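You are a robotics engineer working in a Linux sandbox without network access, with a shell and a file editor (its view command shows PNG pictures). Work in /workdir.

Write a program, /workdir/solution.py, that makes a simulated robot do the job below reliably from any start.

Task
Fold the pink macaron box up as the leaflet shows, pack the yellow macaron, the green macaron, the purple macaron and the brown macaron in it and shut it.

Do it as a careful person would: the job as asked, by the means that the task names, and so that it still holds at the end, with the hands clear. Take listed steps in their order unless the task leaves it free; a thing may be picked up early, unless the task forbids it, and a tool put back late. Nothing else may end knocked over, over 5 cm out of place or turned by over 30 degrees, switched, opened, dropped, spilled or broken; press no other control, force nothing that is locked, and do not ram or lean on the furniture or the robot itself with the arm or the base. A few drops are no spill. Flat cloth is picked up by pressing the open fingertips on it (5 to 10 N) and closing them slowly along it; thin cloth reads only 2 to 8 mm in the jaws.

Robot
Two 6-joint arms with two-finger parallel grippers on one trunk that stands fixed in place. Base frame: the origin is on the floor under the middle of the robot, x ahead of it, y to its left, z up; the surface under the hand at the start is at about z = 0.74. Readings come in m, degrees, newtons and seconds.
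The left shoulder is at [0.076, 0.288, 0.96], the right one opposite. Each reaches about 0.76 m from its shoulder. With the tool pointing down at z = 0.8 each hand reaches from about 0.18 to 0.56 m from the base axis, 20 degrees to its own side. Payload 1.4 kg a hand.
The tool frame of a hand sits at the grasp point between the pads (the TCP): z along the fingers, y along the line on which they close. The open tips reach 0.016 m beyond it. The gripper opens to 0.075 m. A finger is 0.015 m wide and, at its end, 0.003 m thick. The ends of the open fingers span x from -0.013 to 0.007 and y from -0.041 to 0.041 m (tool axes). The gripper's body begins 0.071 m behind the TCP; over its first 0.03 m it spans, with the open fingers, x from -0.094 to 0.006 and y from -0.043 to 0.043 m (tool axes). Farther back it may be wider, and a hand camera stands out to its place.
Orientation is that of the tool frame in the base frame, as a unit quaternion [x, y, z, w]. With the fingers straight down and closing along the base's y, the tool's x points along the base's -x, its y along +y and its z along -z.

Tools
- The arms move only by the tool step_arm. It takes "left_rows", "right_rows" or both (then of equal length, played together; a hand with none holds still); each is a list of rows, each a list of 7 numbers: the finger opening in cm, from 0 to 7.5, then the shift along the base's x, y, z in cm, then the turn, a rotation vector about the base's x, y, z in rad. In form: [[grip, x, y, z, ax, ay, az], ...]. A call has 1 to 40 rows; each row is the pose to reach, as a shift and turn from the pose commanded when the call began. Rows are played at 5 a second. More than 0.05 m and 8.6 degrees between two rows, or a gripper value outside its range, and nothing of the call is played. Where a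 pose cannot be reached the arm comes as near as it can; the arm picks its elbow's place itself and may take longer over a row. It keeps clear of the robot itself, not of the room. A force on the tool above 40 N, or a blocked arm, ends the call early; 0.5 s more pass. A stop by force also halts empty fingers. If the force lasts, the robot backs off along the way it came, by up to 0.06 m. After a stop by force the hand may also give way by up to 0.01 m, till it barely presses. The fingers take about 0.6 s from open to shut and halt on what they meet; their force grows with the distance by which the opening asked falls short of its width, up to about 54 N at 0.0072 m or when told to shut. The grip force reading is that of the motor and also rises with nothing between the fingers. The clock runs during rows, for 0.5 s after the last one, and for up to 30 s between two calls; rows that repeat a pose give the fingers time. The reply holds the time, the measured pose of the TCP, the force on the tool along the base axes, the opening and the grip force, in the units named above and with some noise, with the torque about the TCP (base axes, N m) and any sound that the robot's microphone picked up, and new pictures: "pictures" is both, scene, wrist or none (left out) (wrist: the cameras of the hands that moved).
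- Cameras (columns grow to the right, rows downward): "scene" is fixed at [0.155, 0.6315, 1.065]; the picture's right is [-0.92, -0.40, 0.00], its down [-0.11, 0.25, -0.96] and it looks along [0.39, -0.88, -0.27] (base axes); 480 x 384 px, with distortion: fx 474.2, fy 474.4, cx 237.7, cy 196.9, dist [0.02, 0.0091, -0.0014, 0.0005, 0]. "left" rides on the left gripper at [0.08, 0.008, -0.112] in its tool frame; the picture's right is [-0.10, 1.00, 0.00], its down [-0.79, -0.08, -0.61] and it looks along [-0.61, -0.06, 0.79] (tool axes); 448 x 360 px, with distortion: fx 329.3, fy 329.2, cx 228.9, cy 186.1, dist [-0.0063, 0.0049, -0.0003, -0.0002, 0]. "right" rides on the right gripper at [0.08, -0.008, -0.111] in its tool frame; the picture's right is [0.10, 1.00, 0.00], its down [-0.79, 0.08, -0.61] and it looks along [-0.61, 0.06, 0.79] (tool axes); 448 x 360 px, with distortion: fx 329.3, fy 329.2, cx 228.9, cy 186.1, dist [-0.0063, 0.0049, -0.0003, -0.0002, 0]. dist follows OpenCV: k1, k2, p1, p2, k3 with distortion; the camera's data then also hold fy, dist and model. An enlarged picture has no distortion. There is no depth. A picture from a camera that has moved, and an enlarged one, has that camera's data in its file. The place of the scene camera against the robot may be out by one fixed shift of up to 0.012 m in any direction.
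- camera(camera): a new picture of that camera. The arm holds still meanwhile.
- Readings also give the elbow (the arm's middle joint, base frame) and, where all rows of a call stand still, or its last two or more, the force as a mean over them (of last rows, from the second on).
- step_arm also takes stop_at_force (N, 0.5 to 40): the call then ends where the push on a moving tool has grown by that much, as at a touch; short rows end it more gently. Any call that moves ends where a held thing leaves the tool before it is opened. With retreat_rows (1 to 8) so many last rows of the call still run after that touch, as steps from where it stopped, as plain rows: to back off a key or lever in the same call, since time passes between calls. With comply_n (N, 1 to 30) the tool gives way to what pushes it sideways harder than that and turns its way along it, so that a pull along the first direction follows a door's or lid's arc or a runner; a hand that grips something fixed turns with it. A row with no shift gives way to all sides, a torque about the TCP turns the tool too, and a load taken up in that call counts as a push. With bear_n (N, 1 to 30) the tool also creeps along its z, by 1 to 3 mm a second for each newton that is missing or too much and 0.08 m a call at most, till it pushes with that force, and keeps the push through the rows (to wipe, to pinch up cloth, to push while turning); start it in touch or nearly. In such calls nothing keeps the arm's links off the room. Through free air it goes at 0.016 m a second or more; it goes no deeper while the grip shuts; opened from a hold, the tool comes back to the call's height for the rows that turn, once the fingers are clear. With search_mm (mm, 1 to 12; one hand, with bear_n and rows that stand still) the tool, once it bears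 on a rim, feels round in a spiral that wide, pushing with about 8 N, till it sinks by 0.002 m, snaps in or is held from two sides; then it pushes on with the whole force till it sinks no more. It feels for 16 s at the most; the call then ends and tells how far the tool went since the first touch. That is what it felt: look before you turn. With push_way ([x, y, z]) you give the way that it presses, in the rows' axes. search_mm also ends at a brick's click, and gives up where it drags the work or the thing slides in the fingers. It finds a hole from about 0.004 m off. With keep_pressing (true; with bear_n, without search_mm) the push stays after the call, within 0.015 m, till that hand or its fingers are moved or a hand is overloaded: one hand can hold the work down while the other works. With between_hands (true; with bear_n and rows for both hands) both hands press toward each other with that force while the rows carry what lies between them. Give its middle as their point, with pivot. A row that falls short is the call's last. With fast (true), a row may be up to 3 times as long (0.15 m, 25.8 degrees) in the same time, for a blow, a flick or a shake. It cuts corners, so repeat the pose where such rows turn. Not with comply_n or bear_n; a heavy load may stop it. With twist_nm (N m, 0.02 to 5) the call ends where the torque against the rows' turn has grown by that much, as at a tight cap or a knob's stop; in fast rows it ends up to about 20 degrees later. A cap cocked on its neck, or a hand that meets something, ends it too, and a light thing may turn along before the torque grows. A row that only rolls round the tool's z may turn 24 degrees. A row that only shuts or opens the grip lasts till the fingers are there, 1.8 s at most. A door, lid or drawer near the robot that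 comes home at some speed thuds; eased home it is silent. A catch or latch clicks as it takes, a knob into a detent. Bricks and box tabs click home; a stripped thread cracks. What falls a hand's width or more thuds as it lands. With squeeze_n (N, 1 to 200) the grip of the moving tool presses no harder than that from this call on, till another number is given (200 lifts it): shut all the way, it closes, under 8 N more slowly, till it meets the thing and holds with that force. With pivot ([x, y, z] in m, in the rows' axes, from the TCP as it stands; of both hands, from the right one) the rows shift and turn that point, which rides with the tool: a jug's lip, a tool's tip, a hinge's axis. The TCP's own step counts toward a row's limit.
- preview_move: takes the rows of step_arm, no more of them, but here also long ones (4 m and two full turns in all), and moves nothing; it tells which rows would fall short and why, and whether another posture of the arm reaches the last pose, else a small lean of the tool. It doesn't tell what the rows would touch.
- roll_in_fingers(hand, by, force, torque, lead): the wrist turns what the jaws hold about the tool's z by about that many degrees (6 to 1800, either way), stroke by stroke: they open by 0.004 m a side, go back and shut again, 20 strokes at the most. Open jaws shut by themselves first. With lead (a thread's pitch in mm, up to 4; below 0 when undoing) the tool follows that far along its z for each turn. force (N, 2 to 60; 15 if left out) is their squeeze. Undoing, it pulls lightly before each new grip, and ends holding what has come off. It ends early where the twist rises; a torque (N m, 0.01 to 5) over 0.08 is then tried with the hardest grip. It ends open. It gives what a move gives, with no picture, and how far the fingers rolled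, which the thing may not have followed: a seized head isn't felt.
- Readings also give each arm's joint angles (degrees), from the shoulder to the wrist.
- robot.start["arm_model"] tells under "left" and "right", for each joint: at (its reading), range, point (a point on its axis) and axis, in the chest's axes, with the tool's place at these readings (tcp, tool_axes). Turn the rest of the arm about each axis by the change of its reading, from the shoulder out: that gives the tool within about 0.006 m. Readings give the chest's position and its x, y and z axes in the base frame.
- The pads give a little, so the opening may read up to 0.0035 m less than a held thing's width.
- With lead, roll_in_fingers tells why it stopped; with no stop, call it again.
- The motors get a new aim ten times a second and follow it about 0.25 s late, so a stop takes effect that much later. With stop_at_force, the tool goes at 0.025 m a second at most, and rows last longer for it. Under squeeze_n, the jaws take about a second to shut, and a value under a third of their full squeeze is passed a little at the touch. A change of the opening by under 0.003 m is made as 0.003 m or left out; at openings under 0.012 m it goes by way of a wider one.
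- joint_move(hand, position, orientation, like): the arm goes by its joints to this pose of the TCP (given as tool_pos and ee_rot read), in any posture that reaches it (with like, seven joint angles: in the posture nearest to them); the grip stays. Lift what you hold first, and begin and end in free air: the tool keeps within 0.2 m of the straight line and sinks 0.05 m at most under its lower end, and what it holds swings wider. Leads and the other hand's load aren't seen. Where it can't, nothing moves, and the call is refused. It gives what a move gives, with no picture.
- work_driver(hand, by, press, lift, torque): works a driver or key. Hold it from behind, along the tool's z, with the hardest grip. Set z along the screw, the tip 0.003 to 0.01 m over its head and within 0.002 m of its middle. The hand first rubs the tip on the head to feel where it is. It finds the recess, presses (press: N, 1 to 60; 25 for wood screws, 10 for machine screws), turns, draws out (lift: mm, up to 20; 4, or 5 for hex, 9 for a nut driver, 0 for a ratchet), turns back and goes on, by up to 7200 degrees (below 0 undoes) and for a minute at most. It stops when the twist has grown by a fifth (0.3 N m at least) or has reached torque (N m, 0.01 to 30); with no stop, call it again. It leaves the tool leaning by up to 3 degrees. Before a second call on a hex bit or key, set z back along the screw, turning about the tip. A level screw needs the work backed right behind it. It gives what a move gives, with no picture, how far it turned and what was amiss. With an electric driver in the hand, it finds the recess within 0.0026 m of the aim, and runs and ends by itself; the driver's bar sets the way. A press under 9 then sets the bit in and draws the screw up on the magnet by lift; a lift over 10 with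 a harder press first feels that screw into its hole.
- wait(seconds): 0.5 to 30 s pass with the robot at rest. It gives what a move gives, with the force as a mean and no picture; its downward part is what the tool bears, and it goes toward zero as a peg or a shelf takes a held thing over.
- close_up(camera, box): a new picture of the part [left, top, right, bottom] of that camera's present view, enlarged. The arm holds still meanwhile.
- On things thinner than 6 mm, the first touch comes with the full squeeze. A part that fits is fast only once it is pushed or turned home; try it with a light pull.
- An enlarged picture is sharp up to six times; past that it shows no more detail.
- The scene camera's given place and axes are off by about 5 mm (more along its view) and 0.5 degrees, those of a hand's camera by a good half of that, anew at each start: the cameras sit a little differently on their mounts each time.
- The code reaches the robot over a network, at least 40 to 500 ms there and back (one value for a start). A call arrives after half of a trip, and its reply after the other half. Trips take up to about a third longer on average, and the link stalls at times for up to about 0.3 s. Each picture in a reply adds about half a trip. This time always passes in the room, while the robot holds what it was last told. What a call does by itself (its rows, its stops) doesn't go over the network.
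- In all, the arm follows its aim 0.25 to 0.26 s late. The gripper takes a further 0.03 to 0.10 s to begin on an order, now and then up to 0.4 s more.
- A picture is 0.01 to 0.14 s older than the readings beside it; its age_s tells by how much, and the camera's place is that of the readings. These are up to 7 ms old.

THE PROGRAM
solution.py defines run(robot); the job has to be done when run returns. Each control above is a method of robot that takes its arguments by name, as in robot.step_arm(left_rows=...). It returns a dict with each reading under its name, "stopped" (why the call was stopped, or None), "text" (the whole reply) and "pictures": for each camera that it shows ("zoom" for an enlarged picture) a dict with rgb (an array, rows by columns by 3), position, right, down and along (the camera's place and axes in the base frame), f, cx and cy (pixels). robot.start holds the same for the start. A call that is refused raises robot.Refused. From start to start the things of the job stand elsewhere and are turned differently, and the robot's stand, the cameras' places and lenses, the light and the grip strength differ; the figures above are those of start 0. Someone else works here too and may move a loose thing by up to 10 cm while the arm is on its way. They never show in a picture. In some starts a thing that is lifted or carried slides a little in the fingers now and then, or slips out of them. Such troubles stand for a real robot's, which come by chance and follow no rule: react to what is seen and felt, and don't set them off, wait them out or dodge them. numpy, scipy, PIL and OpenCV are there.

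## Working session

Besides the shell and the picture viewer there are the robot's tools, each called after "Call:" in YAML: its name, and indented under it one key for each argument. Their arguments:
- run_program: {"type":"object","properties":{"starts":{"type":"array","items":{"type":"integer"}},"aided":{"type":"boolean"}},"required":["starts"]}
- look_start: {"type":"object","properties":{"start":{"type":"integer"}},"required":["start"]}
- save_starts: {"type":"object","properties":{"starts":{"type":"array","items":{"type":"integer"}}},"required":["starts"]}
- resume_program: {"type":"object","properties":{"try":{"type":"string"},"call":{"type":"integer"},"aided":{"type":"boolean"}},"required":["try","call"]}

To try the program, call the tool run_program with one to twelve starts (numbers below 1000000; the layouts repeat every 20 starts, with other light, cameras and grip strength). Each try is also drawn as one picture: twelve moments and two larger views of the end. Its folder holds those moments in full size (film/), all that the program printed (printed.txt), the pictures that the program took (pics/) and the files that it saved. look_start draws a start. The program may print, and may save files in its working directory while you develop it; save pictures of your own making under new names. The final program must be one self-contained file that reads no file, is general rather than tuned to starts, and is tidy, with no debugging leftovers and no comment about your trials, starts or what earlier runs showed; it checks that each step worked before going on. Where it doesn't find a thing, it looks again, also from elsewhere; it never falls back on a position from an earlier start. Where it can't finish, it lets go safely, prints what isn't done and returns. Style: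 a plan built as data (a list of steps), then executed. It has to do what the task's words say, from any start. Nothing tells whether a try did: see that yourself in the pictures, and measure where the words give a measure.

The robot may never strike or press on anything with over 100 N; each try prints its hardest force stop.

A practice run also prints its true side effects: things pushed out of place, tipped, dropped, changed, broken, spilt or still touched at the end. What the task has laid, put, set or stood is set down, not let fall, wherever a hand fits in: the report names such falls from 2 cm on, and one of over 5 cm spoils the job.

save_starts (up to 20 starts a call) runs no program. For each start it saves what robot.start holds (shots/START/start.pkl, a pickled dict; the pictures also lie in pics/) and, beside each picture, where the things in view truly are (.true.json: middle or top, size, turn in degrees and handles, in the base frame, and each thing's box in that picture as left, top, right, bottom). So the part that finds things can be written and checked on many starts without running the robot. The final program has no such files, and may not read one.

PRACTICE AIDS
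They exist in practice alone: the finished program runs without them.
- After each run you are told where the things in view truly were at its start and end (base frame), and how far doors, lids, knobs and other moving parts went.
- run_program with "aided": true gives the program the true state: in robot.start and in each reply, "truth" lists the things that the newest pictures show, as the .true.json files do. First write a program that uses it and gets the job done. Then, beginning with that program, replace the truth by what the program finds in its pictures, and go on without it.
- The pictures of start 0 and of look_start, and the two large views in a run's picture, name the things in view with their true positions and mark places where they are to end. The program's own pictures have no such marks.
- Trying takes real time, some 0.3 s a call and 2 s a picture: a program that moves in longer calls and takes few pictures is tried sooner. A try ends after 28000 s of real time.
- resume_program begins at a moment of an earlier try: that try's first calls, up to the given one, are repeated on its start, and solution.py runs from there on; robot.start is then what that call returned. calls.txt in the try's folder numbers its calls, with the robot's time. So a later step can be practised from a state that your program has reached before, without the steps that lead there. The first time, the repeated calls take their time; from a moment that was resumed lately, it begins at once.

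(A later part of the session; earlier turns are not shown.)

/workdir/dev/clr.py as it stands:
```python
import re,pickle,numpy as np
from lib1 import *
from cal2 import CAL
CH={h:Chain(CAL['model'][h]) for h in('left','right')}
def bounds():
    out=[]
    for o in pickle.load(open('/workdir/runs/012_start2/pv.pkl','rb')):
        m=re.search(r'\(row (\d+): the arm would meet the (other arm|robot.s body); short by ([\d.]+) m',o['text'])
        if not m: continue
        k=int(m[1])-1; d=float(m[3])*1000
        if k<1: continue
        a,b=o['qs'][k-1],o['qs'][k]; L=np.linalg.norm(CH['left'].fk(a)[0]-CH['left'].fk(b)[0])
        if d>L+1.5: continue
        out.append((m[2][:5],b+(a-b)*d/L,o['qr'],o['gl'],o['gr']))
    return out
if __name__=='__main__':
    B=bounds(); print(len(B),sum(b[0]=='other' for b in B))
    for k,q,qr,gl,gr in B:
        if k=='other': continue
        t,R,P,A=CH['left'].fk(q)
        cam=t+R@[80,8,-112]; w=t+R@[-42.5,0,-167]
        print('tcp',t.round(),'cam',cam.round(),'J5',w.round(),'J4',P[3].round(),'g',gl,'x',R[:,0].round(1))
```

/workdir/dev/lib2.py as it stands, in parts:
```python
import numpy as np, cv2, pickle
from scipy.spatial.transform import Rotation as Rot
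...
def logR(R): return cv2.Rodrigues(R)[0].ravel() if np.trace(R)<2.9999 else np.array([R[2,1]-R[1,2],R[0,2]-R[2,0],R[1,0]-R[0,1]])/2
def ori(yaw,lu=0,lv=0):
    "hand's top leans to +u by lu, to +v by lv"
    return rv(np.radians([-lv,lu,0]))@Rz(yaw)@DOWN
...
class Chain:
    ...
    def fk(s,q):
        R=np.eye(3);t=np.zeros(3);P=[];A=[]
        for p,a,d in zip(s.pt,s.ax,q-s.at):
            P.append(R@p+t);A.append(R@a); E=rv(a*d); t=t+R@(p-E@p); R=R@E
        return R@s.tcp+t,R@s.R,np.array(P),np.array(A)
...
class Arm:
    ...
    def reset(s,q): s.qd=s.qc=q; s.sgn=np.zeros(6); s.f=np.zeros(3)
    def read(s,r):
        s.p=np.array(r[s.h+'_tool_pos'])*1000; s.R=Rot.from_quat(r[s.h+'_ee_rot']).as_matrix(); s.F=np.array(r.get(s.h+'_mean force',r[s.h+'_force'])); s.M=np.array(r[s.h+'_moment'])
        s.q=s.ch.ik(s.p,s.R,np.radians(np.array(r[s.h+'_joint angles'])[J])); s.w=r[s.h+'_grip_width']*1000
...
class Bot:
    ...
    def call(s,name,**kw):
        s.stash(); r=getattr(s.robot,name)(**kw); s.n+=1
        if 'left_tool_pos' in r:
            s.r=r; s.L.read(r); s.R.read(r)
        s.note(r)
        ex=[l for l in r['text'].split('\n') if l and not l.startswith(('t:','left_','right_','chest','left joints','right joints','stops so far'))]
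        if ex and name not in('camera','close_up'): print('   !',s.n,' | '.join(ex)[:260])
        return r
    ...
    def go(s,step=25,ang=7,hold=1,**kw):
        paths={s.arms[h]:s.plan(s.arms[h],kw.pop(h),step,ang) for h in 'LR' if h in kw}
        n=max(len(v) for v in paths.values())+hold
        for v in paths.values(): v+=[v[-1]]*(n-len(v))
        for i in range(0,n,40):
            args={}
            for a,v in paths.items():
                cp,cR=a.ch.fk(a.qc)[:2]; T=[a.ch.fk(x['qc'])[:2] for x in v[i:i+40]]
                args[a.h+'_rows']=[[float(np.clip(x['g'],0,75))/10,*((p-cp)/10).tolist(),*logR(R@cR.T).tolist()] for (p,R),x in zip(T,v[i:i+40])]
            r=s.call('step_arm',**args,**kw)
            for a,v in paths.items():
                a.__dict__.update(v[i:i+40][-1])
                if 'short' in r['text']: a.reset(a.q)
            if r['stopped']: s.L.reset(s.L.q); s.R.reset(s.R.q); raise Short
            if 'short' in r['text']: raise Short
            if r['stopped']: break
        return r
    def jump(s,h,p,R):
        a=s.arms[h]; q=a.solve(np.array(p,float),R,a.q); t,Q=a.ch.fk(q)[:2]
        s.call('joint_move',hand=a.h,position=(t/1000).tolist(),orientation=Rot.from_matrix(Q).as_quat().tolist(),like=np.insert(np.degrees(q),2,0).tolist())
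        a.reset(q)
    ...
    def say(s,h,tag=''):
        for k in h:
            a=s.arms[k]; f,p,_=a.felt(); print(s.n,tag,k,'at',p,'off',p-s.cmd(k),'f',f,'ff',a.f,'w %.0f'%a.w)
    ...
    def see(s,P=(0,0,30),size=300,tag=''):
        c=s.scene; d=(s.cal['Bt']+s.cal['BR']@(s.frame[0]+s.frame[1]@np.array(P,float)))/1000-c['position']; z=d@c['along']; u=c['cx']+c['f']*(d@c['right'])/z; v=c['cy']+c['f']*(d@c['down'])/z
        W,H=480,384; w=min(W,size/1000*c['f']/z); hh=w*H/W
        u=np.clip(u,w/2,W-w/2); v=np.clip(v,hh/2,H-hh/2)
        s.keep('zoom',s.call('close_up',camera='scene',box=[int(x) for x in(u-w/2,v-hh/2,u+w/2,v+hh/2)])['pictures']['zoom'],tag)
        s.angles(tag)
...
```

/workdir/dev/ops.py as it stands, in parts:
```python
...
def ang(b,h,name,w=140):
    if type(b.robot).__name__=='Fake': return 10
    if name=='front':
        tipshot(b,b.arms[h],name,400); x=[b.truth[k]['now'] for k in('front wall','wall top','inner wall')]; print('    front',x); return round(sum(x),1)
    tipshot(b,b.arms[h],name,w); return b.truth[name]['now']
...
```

```bash
cd /workdir/dev; cat dry.py clr2.py sheet.py pr; cat ../runs/033_start2/printed.txt | tail -50; ls ../start0 ../start0/pics
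```

```text
"kinematic dry run of ../solution.py: joint limits and clearances"
import sys,pickle,numpy as np,importlib.util,os,io,contextlib
from scipy.spatial import cKDTree
from scipy.spatial.transform import Rotation as Rot
sys.path.insert(0,'/workdir/dev'); from clr2 import hand
import lib1; from lib1 import Chain,rv,J
from cal2 import CAL
st=pickle.load(open('/workdir/shots/2/start.pkl','rb'))
import json,glob
T=[t for f in sorted(glob.glob('/workdir/shots/2/pics/*.true.json')) for t in json.load(open(f))['things']]
class Fake:
    class Refused(Exception): pass
    def __init__(s):
        s.start=dict(st,truth=T); s.ch={h:Chain(st['arm_model'][h]) for h in('left','right')}; s.q={}; s.g={}; s.n=0; s.bad=[]
        for h,c in s.ch.items(): s.q[h]=c.ik(np.array(st[h+'_tool_pos'])*1000,Rot.from_quat(st[h+'_ee_rot']).as_matrix(),c.at); s.g[h]=75
    def reply(s):
        r=dict(text='',stopped=None,pictures={k:st['pictures']['scene'] for k in('scene','zoom','left','right')},truth=T)
        for h,c in s.ch.items():
            t,R=c.fk(s.q[h])[:2]; r.update({h+'_tool_pos':t/1000,h+'_ee_rot':Rot.from_matrix(R).as_quat(),h+'_force':[0,0,0],h+'_moment':[0,0,0],h+'_joint angles':np.insert(np.degrees(s.q[h]),2,0),h+'_grip_width':s.g[h]/1000,h+'_grasp_force':0})
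        return r
    def check(s):
        C={};Lk={};o=dict()
        for h,c in s.ch.items():
            k=CAL[h]; q=s.q[h]; t,R,P,A=c.fk(q); pts=hand(s.g[h],1 if h=='left' else -1); X=np.vstack(list(pts.values()))
            W=X@R.T+t; o['plat']=min(o.get('plat',999),np.hypot(np.maximum(W[:,0]-146,0),np.maximum(W[:,2]-844,0)).min()-20)
            l=[P[2],P[3],t+R@[-42.5,0,-167],t+R@[-42.5,0,-131]]; Lk[h]=np.vstack([a+(b-a)*np.linspace(0,1,12)[:,None] for a,b in zip(l,l[1:])])
            t,R=c.fk(q+k['off']+k['sag']*(c.grav(q)-lib1.G0))[:2]; C[h]=((X@R.T+t)-k['Bt'])@k['BR']
            o['low']=min(o.get('low',999),C[h][len(pts['finger']):,2].min()-15)
            o['lim']=min(o.get('lim',999),np.degrees(np.minimum(q-c.lim[:,0],c.lim[:,1]-q)).min()); o['elbow']=min(o.get('elbow',999),160-np.degrees(q[2]))
        o['hands']=cKDTree(C['left']).query(C['right'])[0].min()-8; o['links']=np.linalg.norm(Lk['left'][:,None]-Lk['right'],axis=2).min()-142
        return o
    def step_arm(s,**kw):
        s.n+=1; T0={h:c.fk(s.q[h])[:2] for h,c in s.ch.items()}; n=max(len(kw.get(h+'_rows',[])) for h in s.ch); w={}
        for i in range(n):
            for h,c in s.ch.items():
                if h+'_rows' in kw:
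                    r=np.array(kw[h+'_rows'][i]); s.q[h]=c.ik(T0[h][0]+r[1:4]*10,rv(r[4:])@T0[h][1],s.q[h]); s.g[h]=r[0]*10
            if i%2==0 or i==n-1:
                for k,v in s.check().items(): w[k]=min(w.get(k,999),v)
        w={k:int(v) for k,v in w.items() if v<5}
        if w: s.bad.append((s.n,w))
        return s.reply()
    def joint_move(s,hand,position,orientation,like): s.n+=1; s.q[hand]=np.radians(np.array(like)[J]); return s.reply()
    def __getattr__(s,k):
        def f(**kw): s.n+=1; return s.reply()
        return f
sp=importlib.util.spec_from_file_location('sol','/workdir/solution.py'); m=importlib.util.module_from_spec(sp); sp.loader.exec_module(m)
os.chdir('/tmp'); f=Fake()
if m.STATE:
    z=pickle.loads(m.STATE); f.q={'left':z['L']['qc'],'right':z['R']['qc']}; f.g={'left':z['L']['g'],'right':z['R']['g']}; f.n=z['n']; T[:]=list(z['truth'].values()); f.start.update(f.reply())
with contextlib.redirect_stdout(io.StringIO()) as o: m.run(f)
print('calls',f.n); print('\n'.join(l for l in o.getvalue().split('\n') if 'LIMIT' in l))

import re
st=[(int(l.split()[-1]),l[3:50]) for l in o.getvalue().split('\n') if l.startswith('==')]
for (n0,t),(n1,_) in zip(st or [(0,'')],st[1:]+[(9999,'')]):
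    w={}
    for n,d in f.bad:
        if n0<n<=n1:
            for k,v in d.items():
                if v<w.get(k,(99,))[0]: w[k]=(v,n-n0)
    if w: print(t,w)
from clr import *
from scipy.optimize import least_squares
from scipy.spatial import cKDTree
def boxpts(lo,hi,st=8):
    g=np.stack(np.meshgrid(*[np.linspace(a,b,max(2,int((b-a)/st)+1)) for a,b in zip(lo,hi)],indexing='ij'),-1).reshape(-1,3)
    return g[((g==lo)|(g==hi)).any(1)]
def hand(g,side=1):
    parts={}
    f=[]
    for z in np.linspace(16,-71,14):
        th=3+(min(16-z,70))/70*19; x0=max(-94,-11-(16-z)*1.2)
        for x in np.linspace(x0,7,max(2,int((7-x0)/8))):
            for s in(1,-1): f+=[[x,s*(g/2+th),z],[x,s*g/2,z]]
    parts['finger']=np.array(f); parts['body']=boxpts([-94,-43,-101],[6,43,-71])
    parts['wrist']=np.array([[-42.5+30*np.cos(t),30*np.sin(t),z] for t in np.arange(0,6.28,.4) for z in np.arange(-105,-200,-10)])
    parts['cam']=boxpts([-14,-14,-14],[14,14,14],7)+[80,8*side,-112]
    parts['stalk']=np.array([[x,0,-125] for x in range(-10,70,8)])
    return parts
def world(h,q,g):
    t,R,P,A=CH[h].fk(q); p={k:v@R.T+t for k,v in hand(g,1 if h=='left' else -1).items()}
    return p,P
if __name__=='__main__':
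  B=bounds()
  for k,q,qr,gl,gr in B:
    if k=='other': continue
    p,P=world('left',q,gl)
    o=[]
    for n,X in p.items():
        d=np.hypot(np.maximum(X[:,0]-145,0),np.maximum(X[:,2]-845,0)); i=d.argmin(); o.append((d[i],n,X[i].round()))
    o.sort(key=lambda x:x[0]); print('%.0f %s %s | %.0f %s'%(*o[0],*o[1][:2]))
  res=[]
  for k,q,qr,gl,gr in B:
    if k!='other': continue
    p,P=world('left',q,gl); r,Pr=world('right',qr,gr); o=[]
    for n,X in p.items():
        T=cKDTree(X)
        for m,Y in r.items(): o.append((T.query(Y)[0].min(),n,m))
    res.append(min(o))
  import collections
  D=collections.defaultdict(list)
  for d,n,m in res: D[tuple(sorted((n,m)))].append(int(d))
  for k,v in D.items(): print(k,sorted(v))
import sys,pickle,glob,cv2,numpy as np
d=sorted(glob.glob('/workdir/runs/*'))[-1] if len(sys.argv)<2 or sys.argv[1]=='-' else glob.glob(f'/workdir/runs/{sys.argv[1]}*')[0]
L=pickle.load(open(d+'/log.pkl','rb'))
if len(sys.argv)>2 and sys.argv[2]!='-': L=eval(sys.argv[2])
n=int(sys.argv[3]) if len(sys.argv)>3 else 4; W=int(sys.argv[4]) if len(sys.argv)>4 else 384
z=[]
for l in L:
    im=cv2.resize(l['pic']['rgb'],(W,W*4//5),interpolation=cv2.INTER_AREA)[...,::-1].copy(); im=(255*(im/255)**0.8).astype('u1'); cv2.putText(im,f"{l['n']} {l['tag']}",(4,16),0,.55,(255,255,0),2); z.append(im)
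while len(z)%n: z.append(z[0]*0)
cv2.imwrite('/tmp/g.png',np.vstack([np.hstack(z[i:i+n]) for i in range(0,len(z),n)])); print(d,len(L))
#!/bin/bash
grep -v '^touch\|^meet' $(ls -d /workdir/runs/* | tail -1)/printed.txt | head -${1:-40}
== step 1 front [] at call 172
touch L [6.  5.5 4.1 3.3 2.3 2.1] [0.6 0.5 0.8 0.5 1.5 2.3] cmd 1.0
meet -4.7/2.0 -2.4/1.6 -0.1/2.1 0.4/1.7 1.2/2.5
187 seated L at [ -1.1 178.1   2.4] off [-1.1  3.1  1.3] f [ 0.2 -3.3 -5. ] ff [ 0. -3.  0.] w 75
    front [-0.1, 18.7, 31.0]
191 49.6 L at [ -0.1 165.1  40.6] off [-0.1  8.2  0.2] f [-0.6 -9.7 -5.5] ff [ 0.  -9.9 -8.5] w 75
191 49.6 R at [-14.8 -17.7   4.7] off [-2.3  2.5  0.3] f [  0.7   9.1 -28. ] ff [  0.    7.2 -29. ] w 0
    front [0.6, 4.8, 11.1]
pry front 49.6 16.5
== step 2 front2 [] at call 193
    front [39.2, 23.5, 31.3]
196 94.0 L at [ -2.9 118.4  74.2] off [-2.9  2.6  1.8] f [ 3.  -5.7 -2.2] ff [ 0.  -3.5  0.4] w 75
    front [71.8, 22.6, 29.0]
198 123.4 L at [-3.7 77.8 82.5] off [-3.7  1.3  1.4] f [ 3.9 -5.7 -4.1] ff [ 0. -3.  0.] w 75
   199  box 1 2 -0.4 tilt 0 rbe=80 rs=82 lbe=79 rfe=86 ls=81 fw=72 lfe=86 wt=23 iw=29
    front [35.1, 10.5, 15.2]
== step 3 front3 [] at call 201
    front [79.7, 15.4, 20.3]
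204 115.4 L at [-11.6  74.3  89.8] off [-1.6 -0.4  0.7] f [ 3.8 -5.6 -0.9] ff [ 0.  -3.  -0.5] w 0
    front [90.8, 17.9, 23.6]
206 (35, 132.3) L at [-10.3  60.6  83.9] off [-0.3 -4.3 -0. ] f [ 2.3 -4.1 -1.7] ff [ 0.  -4.1 -2.9] w 11
    front [91.1, 30.1, 35.7]
208 (60, 156.9) L at [-9.9 59.9 72.2] off [  0.1 -10.2  -1.1] f [ 1.5 -0.4 -4.2] ff [ 0.  -3.  -5.2] w 36
    front [88.6, 38.6, 53.3]
210 (85, 180.5) L at [-8.5 63.7 57.5] off [ 1.6 -9.3 -2.4] f [-0.9  1.5 -3.3] ff [ 0.  -0.5 -6. ] w 48
   211  box 0 0 0.2 tilt 0 rbe=80 rs=81 lbe=78 rfe=92 ls=81 fw=89 lfe=92 wt=39 iw=53
    front [88.2, 29.4, 80.1]
213 (105, 197.7) L at [-11.4  66.6  48.5] off [-1.4 -5.9 -0.2] f [ 1.3  0.9 -6. ] ff [ 0.   1.6 -5.8] w 48
    front [90.1, 27.8, 95.0]
215 (120, 212.9) L at [-10.9  63.8  40.8] off [-0.9 -5.5  2.5] f [ -0.5   2.5 -10.2] ff [ 0.   2.5 -4.3] w 43
    front [88.6, 33.5, 103.0]
217 (135, 225.1) L at [-10.2  61.2  30.1] off [-0.2 -7.4  2.1] f [-0.4  3.2 -7.9] ff [ 0.   2.8 -2.8] w 34
   218  box 0 1 0.0 tilt 0 rbe=80 rs=84 lbe=78 rfe=89 ls=84 fw=89 lfe=89 wt=34 iw=104
    front [89.1, 39.8, 110.2]
220 (150, 239.1) L at [-10.1  63.9  25. ] off [-0.1 -8.1  3.5] f [ -0.5   2.6 -10.3] ff [ 0.   1.7 -1. ] w 26
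   ! 221 stopped in row 4 (left hand): the held thing left the tool; the commanded pose is now the measured one
SHORT
221  L at [-8.5 69.9 16.7] off [ 1.3  0.2 -0.1] f [-1.6 -0.1  0.2] ff [0. 0. 0.] w 17
221  R at [-12.6 -18.2   6.3] off [1.  2.  3.4] f [ -0.1   3.5 -11.7] ff [0. 0. 0.] w 0
   222  box 0 1 0.0 tilt 0 rbe=80 rs=87 lbe=78 rfe=90 ls=87 fw=90 lfe=90 wt=49 iw=118
../start0:
pics

../start0/pics:
000_left.json
000_left.png
000_right.json
000_right.png
000_scene.json
000_scene.png
```

```bash
cd /workdir/dev; python3 sheet.py 033 - 4 400; cat vis0.py kin0.py
```

```text
/workdir/runs/033_start2 17
import cv2,numpy as np,pickle
from scipy.spatial.transform import Rotation as Rot
from scipy.optimize import least_squares
from scipy.ndimage import map_coordinates
np.set_printoptions(precision=3,suppress=True,linewidth=170)
def rv(v): return Rot.from_rotvec(v).as_matrix()
def logR(R): return Rot.from_matrix(R).as_rotvec()
HALF=[(50.5,-307.5),(61,-269.5),(67.3,-269),(67.3,-262),(105.5,-246),(105.5,-171),(96,-153),(84,-139),(69,-130),(69.5,-124.7),(69.5,-76.5),(73.5,-76.5),(73.5,-130.5),(107,-130.5),(118,-113),(118,-74),(119.7,-73),(119.7,73),(118,74),(118,113),(107,131),(73.5,131),(73.5,76.5),(71.5,76.5),(71.5,124),(68,124.6),(68,131.4),(64.5,176),(56,176),(54,179),(23,179),(21,176)]
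def outline(H): 
    H=np.array(H,float); return np.vstack([H,H[::-1]*[-1,1]])
def samples(H,step=4):
    P=outline(H); out=[]
    for i in range(len(P)):
        a,b=P[i],P[(i+1)%len(P)]; L=np.linalg.norm(b-a)
        if L<9: continue
        t=(b-a)/L; n=np.array([t[1],-t[0]])
        slit=69.2<abs(a[0])<74 and 69.2<abs(b[0])<74
        if slit: continue
        for s in np.linspace(3,L-3,max(2,int(L/step))): out.append([*(a+t*s),*n,i])
    return np.array(out)
def camT(p):
    R=np.c_[p['right'],p['down'],p['along']]; u,_,v=np.linalg.svd(R); return np.array(p['position']),u@v
def proj(p,X):
    x=X[...,0]/X[...,2];y=X[...,1]/X[...,2]
    if 'dist' in p:
        k1,k2,p1,p2,k3=p['dist'];r=x*x+y*y;g=1+r*(k1+r*(k2+r*k3))
        x,y=x*g+2*p1*x*y+p2*(r+2*x*x),y*g+p1*(r+2*y*y)+2*p2*x*y
    return np.stack([p['cx']+p['f']*x,p['cy']+p.get('fy',p['f'])*y],-1)
def pinkmap(rgb):
    im=cv2.GaussianBlur(rgb.astype('f4'),(0,0),0.6)
    return im[...,0]+0.55*im[...,2]-1.55*im[...,1]-0.0*im[...,1],im.mean(2)
def find(p,pm,lum,t,R,S,rng):
    X=np.c_[S[:,:2],np.zeros(len(S))]/1000; N=np.c_[S[:,2:4],np.zeros(len(S))]
    Xc=(X-t)@R; ok=Xc[:,2]>0.03
    a=proj(p,Xc); tg=proj(p,(X+np.c_[-N[:,1],N[:,0],N[:,2]]*1e-3-t)@R)-a; nn=proj(p,(X+N*1e-3-t)@R)-a
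    n=np.c_[tg[:,1],-tg[:,0]];n/=np.linalg.norm(n,axis=1)[:,None];n*=np.sign((n*nn).sum(1))[:,None]
    k=np.arange(-rng-3,rng+3.01,0.5); Q=a[:,None]+n[:,None]*k[None,:,None]
    Hh,W=pm.shape
    ok&=((Q>1)&(Q<[W-2,Hh-2])).all((1,2))
    pr=map_coordinates(pm,[Q[...,1],Q[...,0]],order=1); lu=map_coordinates(lum,[Q[...,1],Q[...,0]],order=1)
    g=pr[:,:-12]-pr[:,12:]
    g2=pr[:,4:-8]-pr[:,8:-4]
    j=np.argmax(g+g2,1); i=np.arange(len(S))
    hi,lo=pr[i,j],pr[i,j+12]
    w=np.clip((pr[i[:,None],j[:,None]+np.arange(13)]-lo[:,None])/np.maximum(hi-lo,1)[:,None],0,1)
    off=k[j]+(w.sum(1)-0.5)*0.5
    ok&=(hi-lo>15)&(lo<0.5*hi)&(lu[i,np.minimum(j+14,len(k)-1)]>0.75*lu[i,j])
    return X[ok],n[ok],(a+n*off[:,None])[ok],S[ok]
def fit(p,t,R,S,rngs=(20,10,5,3,3)):
    pm,lum=pinkmap(p['rgb']); t0,R0=t,R; x=np.zeros(6)
    for rg in rngs:
        X,n,q,SS=find(p,pm,lum,t,R,S,rg)
        if len(X)<10: return None
        def f(x): return np.r_[((proj(p,(X-t0-x[:3])@(rv(x[3:])@R0))-q)*n).sum(1),x[:3]/0.02,x[3:]/0.08]
        s=least_squares(f,x,loss='cauchy',f_scale=max(0.5,rg/6),x_scale=[.001]*3+[.003]*3); x=s.x
        t,R=t0+x[:3],rv(x[3:])@R0
    return dict(t=t,R=R,res=f(x)[:-6],X=X,n=n,q=q,S=SS,cov=np.linalg.inv(s.jac.T@s.jac))
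import numpy as np
def rod(a,t):
    K=np.array([[0,-a[2],a[1]],[a[2],0,-a[0]],[-a[1],a[0],0]]); return np.eye(3)+np.sin(t)*K+(1-np.cos(t))*K@K
J=[0,1,3,4,5,6]
class Chain:
    def __init__(s,m,chest=(0,0,0.96)):
        s.at=np.radians(np.array(m['at'])[J]); s.pt=np.array(m['point'])[J]+chest; s.ax=np.array(m['axis'])[J]; s.ax/=np.linalg.norm(s.ax,axis=1)[:,None]
        s.tcp=np.array(m['tcp'])+chest; u,_,v=np.linalg.svd(np.array(m['tool_axes']).T); s.R=u@v
        s.lim=np.radians(np.array(m['range'])[J])
    def fk(s,q,full=False):
        R=np.eye(3);t=np.zeros(3);P=[];A=[]
        for p,a,d in zip(s.pt,s.ax,q-s.at):
            P.append(R@p+t);A.append(R@a); E=rod(a,d); t=t+R@(p-E@p); R=R@E
        if full: return R@s.tcp+t,R@s.R,np.array(P),np.array(A)
        return R@s.tcp+t,R@s.R
    def ik(s,p,R,q):
        from vis0 import logR
        q=np.array(q,float)
        for _ in range(30):
            t,Q,P,A=s.fk(q,True); e=np.r_[p-t,logR(R@Q.T)*0.15]
            if abs(e).max()<1e-6: break
            Jm=np.vstack([np.cross(A,t-P).T,A.T*0.15]); d=np.linalg.solve(Jm.T@Jm+1e-6*np.eye(6),Jm.T@e); q+=d*min(1,0.4/abs(d).max())
        return q
    def grav(s,q):
        t,R,P,A=s.fk(q,True)
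        ms=[(1,1.47,(P[1]+P[2])/2),(2,0.98,(P[2]+P[3])/2),(3,0.47,(P[3]+P[4])/2),(4,0.4,P[5]),(5,0.65,P[5]+R@[0.0,0,0.03])]
        return np.array([sum(m*np.cross(c-P[j],[0,0,-9.81])@A[j] for k,m,c in ms if k>=j) for j in range(6)])
```

View /tmp/g.png

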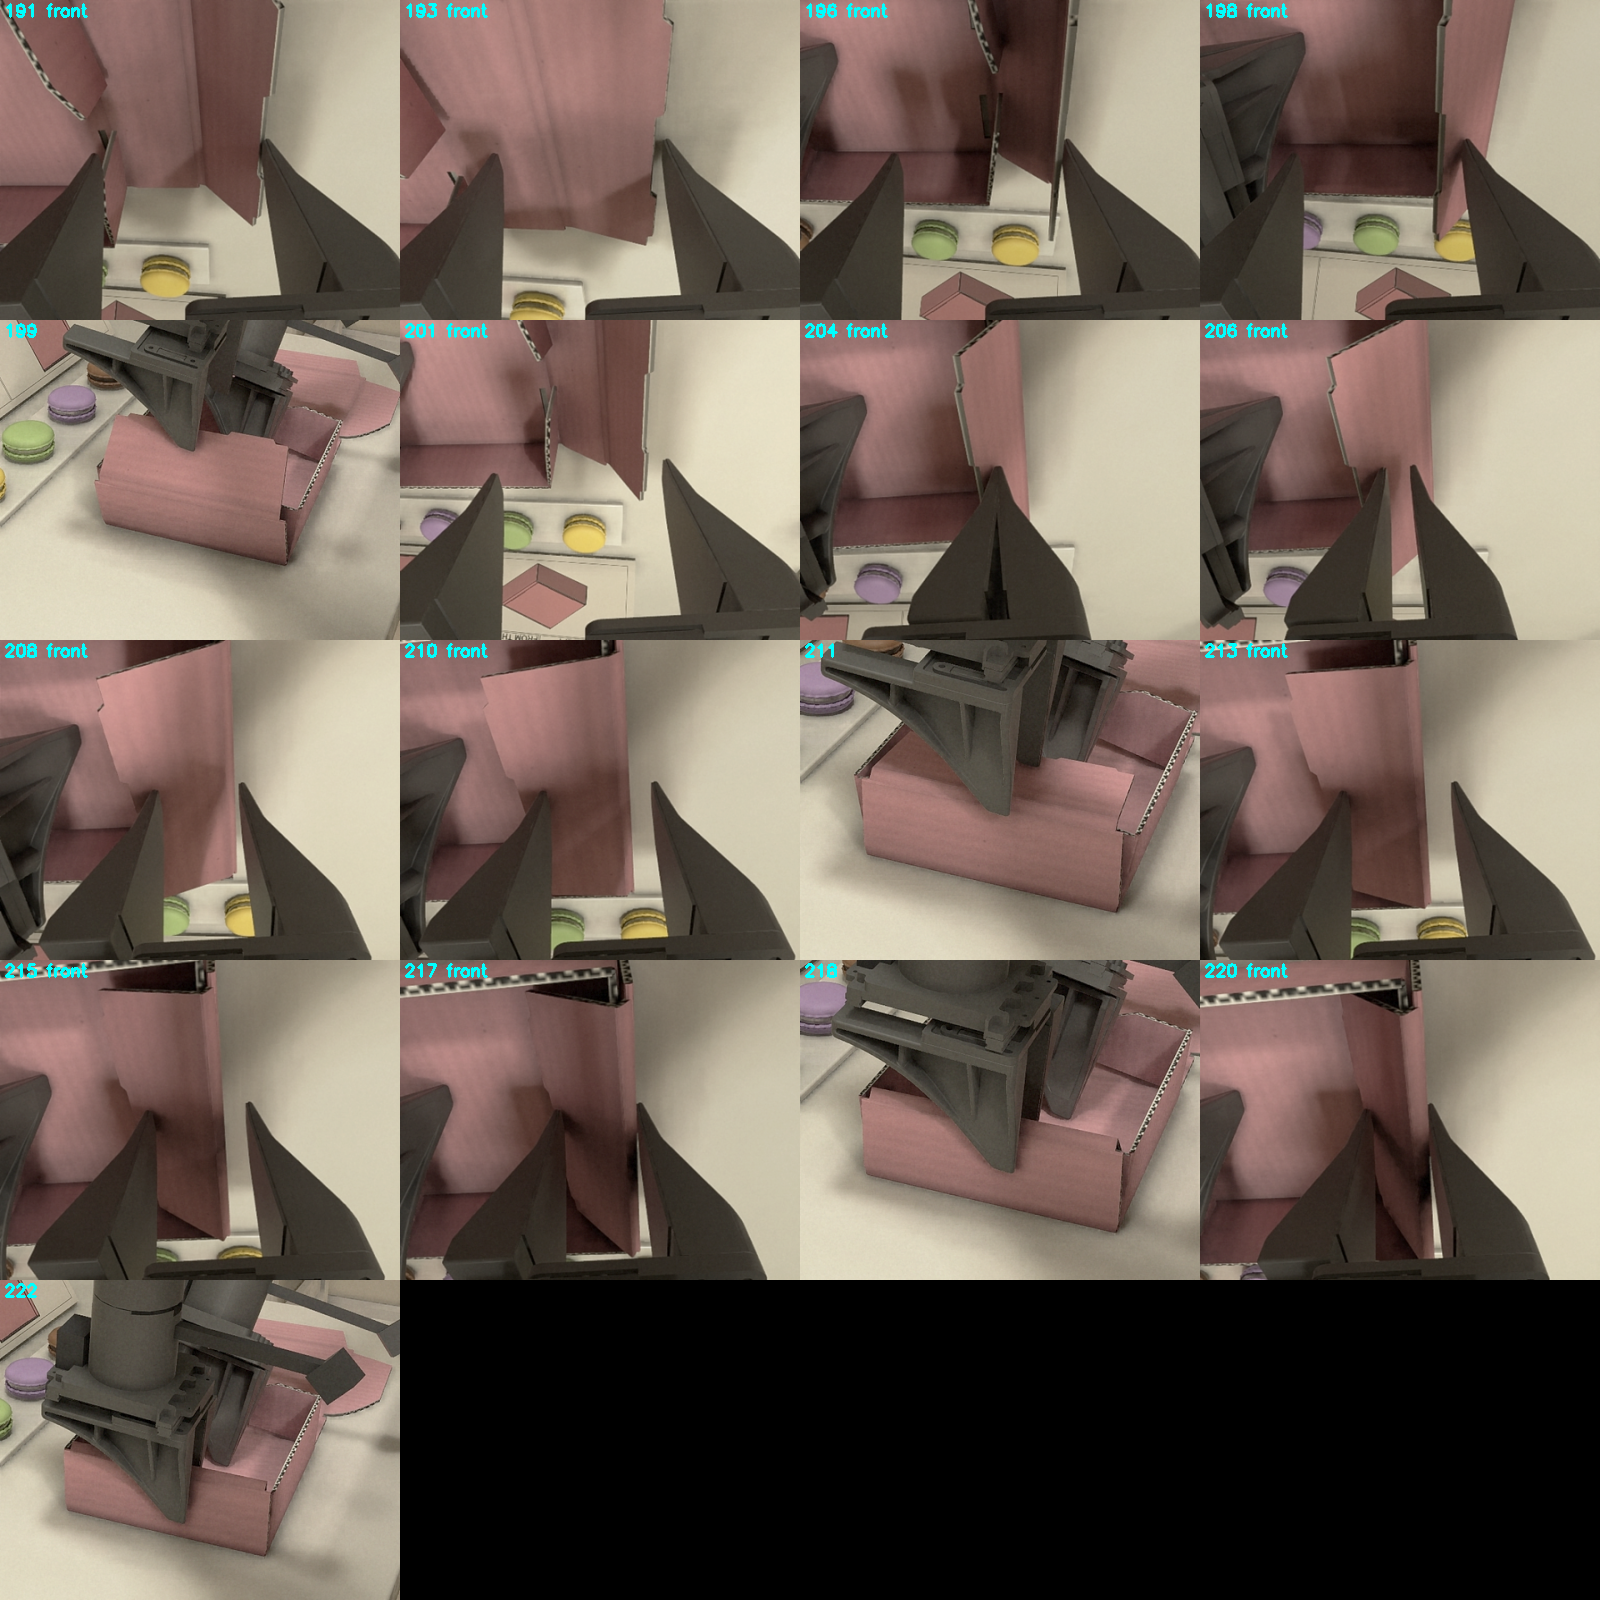

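View /workdir/start0/pics/000_scene.png

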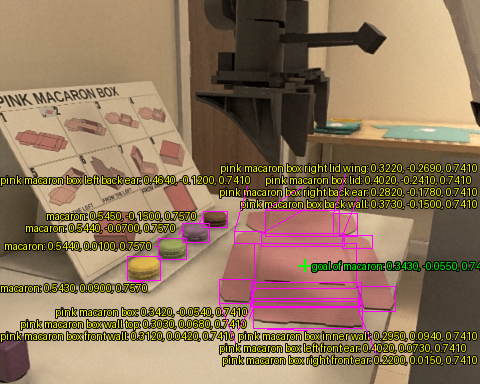

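```bash
cd /workdir/dev; python3 - <<'P'
s=open('lib2.py').read()
old=s[s.index("        for i in range(0,n,40):\n            args={}"):s.index("    def jump")]
new='''        i=0; tries=0
        while i<n:
            args={}
            for a,v in paths.items():
                cp,cR=a.ch.fk(a.qc)[:2]; T=[a.ch.fk(x['qc'])[:2] for x in v[i:i+40]]
                args[a.h+'_rows']=[[float(np.clip(x['g'],0,75))/10,*((p-cp)/10).tolist(),*logR(R@cR.T).tolist()] for (p,R),x in zip(T,v[i:i+40])]
            r=s.call('step_arm',**args,**kw)
            if r['stopped'] and 'left the tool' in r['text'] and tries<3:
                tries+=1; i+=int(re.search(r'stopped in row (\\d+)',r['text']).group(1))-1
                for a in s.arms.values():
                    if a not in paths: paths[a]=[{k:getattr(a,k) for k in('qd','sgn','f','g','qc')}]*n
                    a.qc=a.q
                continue
            for a,v in paths.items():
                a.__dict__.update(v[i:i+40][-1])
                if 'short' in r['text']: a.reset(a.q)
            if r['stopped']: s.L.reset(s.L.q); s.R.reset(s.R.q); raise Short
            if 'short' in r['text']: raise Short
            i+=40
        return r
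'''
s=s.replace(old,new).replace("import numpy as np, cv2, pickle","import numpy as np, cv2, pickle, re")
open('lib2.py','w').write(s)
P
cat > e14.py <<'P'
def main(b):
    h='L'; O=ori(0,-5,0)
    def Q(vi,vo,z,f=(0,0)): return (np.array([-10,(vi+vo)/2,z]),O,vo-vi,(0,*f))
    for vi,vo in((62,78),(66,78),(68,77),(70,76),(73,73)):
        b.go(L=[Q(vi,vo,17)],step=2,hold=4); b.say('L',ang(b,h,'front')); print(b.r['left_grasp_force'])
    b.see((0,60,40),220)
    b.go(L=[Q(60,86,17),Q(60,86,75)],step=8); ang(b,h,'front'); b.see((0,60,40),220)
P
RES="033 220" ./mk ops.py e14.py
```

```text
calls 228
```

Call:
resume_program:
  try: "033_start2"
  call: 220
  aided: true

```text
start 2: the program crashed; ended at 388 s after 2 calls; force stops 0; side effects: mac box is still touched; mac box front is still touched; mac box inner is still touched; picture: runs/034_start2/film.png
truly, at the start (base frame, m): pink macaron box middle [0.332, -0.008, 0.741], turned -173.0 degrees; macaron middle [0.535, 0.101, 0.757], turned 91.0 degrees; pink macaron box inside top [0.332, -0.009, 0.743], turned -173.0 degrees; macaron middle [0.537, 0.021, 0.757], turned 131.0 degrees; macaron middle [0.538, -0.059, 0.757], turned 171.0 degrees; macaron middle [0.54, -0.139, 0.757], turned -149.0 degrees; pink macaron box back wall middle [0.343, -0.108, 0.741], turned to -0.0 degrees (shut 90.0, open 0.0); pink macaron box right back ear middle [0.249, -0.118, 0.741], turned to 0.0 degrees (shut 90.0, open 0.0); pink macaron box lid middle [0.355, -0.203, 0.741], turned to 0.0 degrees (shut 90.0, open 0.0); pink macaron box right lid wing middle [0.27, -0.216, 0.741], turned to 0.0 degrees (shut 90.0, open 0.0); pink macaron box right side middle [0.237, -0.019, 0.741], turned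 to -0.0 degrees (shut 90.0, open 0.0); pink macaron box left back ear middle [0.438, -0.096, 0.741], turned to 0.0 degrees (shut 90.0, open 0.0); pink macaron box left lid wing middle [0.44, -0.196, 0.741], turned to 0.0 degrees (shut 90.0, open 0.0); pink macaron box right front ear middle [0.225, 0.083, 0.741], turned to -0.0 degrees (shut 90.0, open 0.0); pink macaron box left side middle [0.427, 0.003, 0.741], turned to -0.0 degrees (shut 90.0, open 0.0); pink macaron box front wall middle [0.32, 0.092, 0.741], turned to -0.0 degrees (shut 90.0, open 0.0)
truly, at the end (base frame, m): pink macaron box middle [0.36, 0.004, 0.741], turned -177.0 degrees; macaron middle [0.535, 0.101, 0.757], turned 91.0 degrees; pink macaron box inside top [0.36, 0.002, 0.743], turned -177.0 degrees; macaron middle [0.537, 0.021, 0.757], turned 131.0 degrees; macaron middle [0.538, -0.059, 0.757], turned 171.0 degrees; macaron middle [0.54, -0.139, 0.757], turned -149.0 degrees; pink macaron box inner wall middle [0.356, 0.071, 0.771], turned to 121.5 degrees (shut 90.0, open 0.0); pink macaron box front wall middle [0.355, 0.08, 0.766], turned to 90.4 degrees (shut 90.0, open 0.0); pink macaron box wall top middle [0.355, 0.077, 0.792], turned to 47.5 degrees (shut 90.0, open 0.0); pink macaron box right front ear middle [0.312, 0.075, 0.767], turned to 89.9 degrees (shut 90.0, open 0.0); pink macaron box left front ear middle [0.399, 0.08, 0.767], turned to 89.9 degrees (shut 90.0, open 0.0); pink macaron box right back ear middle [0.318, -0.077, 0.767], turned to 79.8 degrees (shut 90.0, open 0.0); pink macaron box right side middle [0.287, 0.0, 0.766], turned to 87.4 degrees (shut 90.0, open 0.0); pink macaron box back wall middle [0.365, -0.097, 0.742], turned to 0.2 degrees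 (shut 90.0, open 0.0); pink macaron box left back ear middle [0.41, -0.072, 0.767], turned to 78.5 degrees (shut 90.0, open 0.0); pink macaron box left side middle [0.432, 0.008, 0.766], turned to 87.4 degrees (shut 90.0, open 0.0)
truly, parts that move: pink macaron box back wall turns from 90 (shut) to 0 (open) degrees: -0 at the start, -0 to 0.2 on the way, 0.2 at the end; pink macaron box right back ear turns from 90 (shut) to 0 (open) degrees: 0 at the start, 0 to 79.9 on the way, 79.8 at the end; pink macaron box lid turns from 90 (shut) to 0 (open) degrees: 0 at the start, 0 to 0 on the way, 0 at the end; pink macaron box right lid wing turns from 90 (shut) to 0 (open) degrees: 0 at the start, 0 to 0 on the way, 0 at the end; pink macaron box right side turns from 90 (shut) to 0 (open) degrees: -0 at the start, -0 to 87.4 on the way, 87.4 at the end; pink macaron box left back ear turns from 90 (shut) to 0 (open) degrees: 0 at the start, 0 to 78.6 on the way, 78.5 at the end; pink macaron box left lid wing turns from 90 (shut) to 0 (open) degrees: 0 at the start, 0 to 0 on the way, 0 at the end; pink macaron box right front ear turns from 90 (shut) to 0 (open) degrees: -0 at the start, -0 to 94.7 on the way, 89.9 at the end
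   ! 221 stopped in row 6 (left hand): the held thing left the tool; the commanded pose is now the measured one
Traceback (most recent call last):
  File "solution.py", line 169, in run
    try: main(b)
         ~~~~^^^
  File "solution.py", line 288, in main
    b.go(L=[Q(vi,vo,17)],step=2,hold=4); b.say('L',ang(b,h,'front')); print(b.r['left_grasp_force'])
    ~~~~^^^^^^^^^^^^^^^^^^^^^^^^^^^^^^^
  File "solution.py", line 122, in go
    r=s.call('step_arm',**args,**kw)
  File "solution.py", line 92, in call
    s.stash(); r=getattr(s.robot,name)(**kw); s.n+=1
                 ~~~~~~~~~~~~~~~~~~~~~^^^^^^
Refused: row 1 steps farther than a row can; nothing moved
```

```bash
cd /workdir/dev; python3 - <<'P'
s=open('lib2.py').read()
s=s.replace("""                    a.qc=a.q
                continue""","""                    a.qc=a.q; x=paths[a][i]; paths[a]=[dict(x,qc=a.q+(x['qc']-a.q)*k) for k in(.25,.5,.75)]+paths[a][i:]
                n+=3-i; i=0
                continue""")
open('lib2.py','w').write(s)
P
RES="033 220" ./mk ops.py e14.py
```

```text
calls 228
```

Call:
resume_program:
  try: "033_start2"
  call: 220
  aided: true

```text
start 2: the program ran to its end; ended at 389 s after 3 calls; force stops 1, the hardest at 47 N; side effects: mac box is still touched; mac box front is still touched; mac box inner is still touched; picture: runs/035_start2/film.png
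truly, at the start (base frame, m): pink macaron box middle [0.332, -0.008, 0.741], turned -173.0 degrees; macaron middle [0.535, 0.101, 0.757], turned 91.0 degrees; pink macaron box inside top [0.332, -0.009, 0.743], turned -173.0 degrees; macaron middle [0.537, 0.021, 0.757], turned 131.0 degrees; macaron middle [0.538, -0.059, 0.757], turned 171.0 degrees; macaron middle [0.54, -0.139, 0.757], turned -149.0 degrees; pink macaron box back wall middle [0.343, -0.108, 0.741], turned to -0.0 degrees (shut 90.0, open 0.0); pink macaron box right back ear middle [0.249, -0.118, 0.741], turned to 0.0 degrees (shut 90.0, open 0.0); pink macaron box lid middle [0.355, -0.203, 0.741], turned to 0.0 degrees (shut 90.0, open 0.0); pink macaron box right lid wing middle [0.27, -0.216, 0.741], turned to 0.0 degrees (shut 90.0, open 0.0); pink macaron box right side middle [0.237, -0.019, 0.741], turned to -0.0 degrees (shut 90.0, open 0.0); pink macaron box left back ear middle [0.438, -0.096, 0.741], turned to 0.0 degrees (shut 90.0, open 0.0); pink macaron box left lid wing middle [0.44, -0.196, 0.741], turned to 0.0 degrees (shut 90.0, open 0.0); pink macaron box right front ear middle [0.225, 0.083, 0.741], turned to -0.0 degrees (shut 90.0, open 0.0); pink macaron box left side middle [0.427, 0.003, 0.741], turned to -0.0 degrees (shut 90.0, open 0.0); pink macaron box front wall middle [0.32, 0.092, 0.741], turned to -0.0 degrees (shut 90.0, open 0.0)
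truly, at the end (base frame, m): pink macaron box middle [0.36, 0.004, 0.741], turned -177.0 degrees; macaron middle [0.535, 0.101, 0.757], turned 91.0 degrees; pink macaron box inside top [0.36, 0.002, 0.743], turned -177.0 degrees; macaron middle [0.537, 0.021, 0.757], turned 131.0 degrees; macaron middle [0.538, -0.059, 0.757], turned 171.0 degrees; macaron middle [0.54, -0.139, 0.757], turned -149.0 degrees; pink macaron box inner wall middle [0.356, 0.071, 0.771], turned to 121.2 degrees (shut 90.0, open 0.0); pink macaron box front wall middle [0.355, 0.08, 0.766], turned to 90.4 degrees (shut 90.0, open 0.0); pink macaron box wall top middle [0.355, 0.078, 0.792], turned to 48.1 degrees (shut 90.0, open 0.0); pink macaron box right front ear middle [0.312, 0.075, 0.767], turned to 89.9 degrees (shut 90.0, open 0.0); pink macaron box right side middle [0.287, 0.0, 0.766], turned to 87.4 degrees (shut 90.0, open 0.0); pink macaron box right back ear middle [0.318, -0.076, 0.767], turned to 79.8 degrees (shut 90.0, open 0.0); pink macaron box back wall middle [0.365, -0.096, 0.742], turned to 0.2 degrees (shut 90.0, open 0.0); pink macaron box left back ear middle [0.41, -0.072, 0.767], turned to 78.5 degrees (shut 90.0, open 0.0); pink macaron box left side middle [0.432, 0.008, 0.766], turned to 87.4 degrees (shut 90.0, open 0.0); pink macaron box lid middle [0.371, -0.192, 0.742], turned to -0.2 degrees (shut 90.0, open 0.0)
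truly, parts that move: pink macaron box back wall turns from 90 (shut) to 0 (open) degrees: -0 at the start, -0 to 0.2 on the way, 0.2 at the end; pink macaron box right back ear turns from 90 (shut) to 0 (open) degrees: 0 at the start, 0 to 79.8 on the way, 79.8 at the end; pink macaron box lid turns from 90 (shut) to 0 (open) degrees: 0 at the start, -0.2 to 0 on the way, -0.2 at the end; pink macaron box right lid wing turns from 90 (shut) to 0 (open) degrees: 0 at the start, 0 to 0 on the way, 0 at the end; pink macaron box right side turns from 90 (shut) to 0 (open) degrees: -0 at the start, -0 to 87.4 on the way, 87.4 at the end; pink macaron box left back ear turns from 90 (shut) to 0 (open) degrees: 0 at the start, 0 to 78.5 on the way, 78.5 at the end; pink macaron box left lid wing turns from 90 (shut) to 0 (open) degrees: 0 at the start, 0 to 0 on the way, 0 at the end; pink macaron box right front ear turns from 90 (shut) to 0 (open) degrees: -0 at the start, -0 to 89.9 on the way, 89.9 at the end
   ! 221 stopped in row 6 (left hand): the held thing left the tool; the commanded pose is now the measured one
   ! 222 stopped in row 5 (right hand): the force on the tool passed its limit at 47 N (the readings are from after the stop); the commanded pose is now the measured one
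SHORT
222  L at [-10.2  70.9  18.9] off [ 0.4  1.6 -0.1] f [-0.2 -1.8  0.8] ff [0. 0. 0.] w 15
222  R at [-13.7 -15.9   6.5] off [0.4 2.1 3.1] f [ 0.5  2.  -9.5] ff [0. 0. 0.] w 0
   223  box 0 1 0.0 tilt 0 rbe=80 rs=87 lbe=78 rfe=90 ls=87 fw=90 lfe~90 wt=48 iw=121
```

```bash
cd /workdir/dev; ./pr 60
```

```text
   ! 221 stopped in row 6 (left hand): the held thing left the tool; the commanded pose is now the measured one
   ! 222 stopped in row 5 (right hand): the force on the tool passed its limit at 47 N (the readings are from after the stop); the commanded pose is now the measured one
SHORT
222  L at [-10.2  70.9  18.9] off [ 0.4  1.6 -0.1] f [-0.2 -1.8  0.8] ff [0. 0. 0.] w 15
222  R at [-13.7 -15.9   6.5] off [0.4 2.1 3.1] f [ 0.5  2.  -9.5] ff [0. 0. 0.] w 0
   223  box 0 1 0.0 tilt 0 rbe=80 rs=87 lbe=78 rfe=90 ls=87 fw=90 lfe~90 wt=48 iw=121
```

```bash
cd /workdir/dev; python3 - <<'P'
s=open('lib2.py').read()
s=s.replace("""                    if a not in paths: paths[a]=[{k:getattr(a,k) for k in('qd','sgn','f','g','qc')}]*n
""","""                    if a not in paths: a.reset(a.q); continue
""")
open('lib2.py','w').write(s)
P
cat > e14.py <<'P'
def main(b):
    h='L'; O=ori(0,-5,0)
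    def Q(vi,vo,z,f=(0,0)): return (np.array([-10,(vi+vo)/2,z]),O,vo-vi,(0,*f))
    for vi,vo in((62,78),(66,78),(69,78),(73,73)):
        b.go(L=[Q(vi,vo,17)],step=2,hold=4); b.say('L',ang(b,h,'front')); print(b.r['left_grasp_force'])
    b.see((0,60,40),220)
    b.go(L=[Q(60,86,17),Q(60,86,75)],step=8); ang(b,h,'front'); b.see((0,60,40),220)
    b.go(L=[Q(73,73,75),Q(73,73,58)],step=8); ang(b,h,'front')
    for f in(3,6,10,15,20):
        b.go(L=[Q(73,73,52,(0,-f))],step=2,hold=2); b.say('L',ang(b,h,'front'))
    b.go(L=[Q(73,73,75)],step=8); ang(b,h,'front'); b.see((0,60,40),220)
P
RES="033 220" ./mk ops.py e14.py
```

```text
calls 235
```

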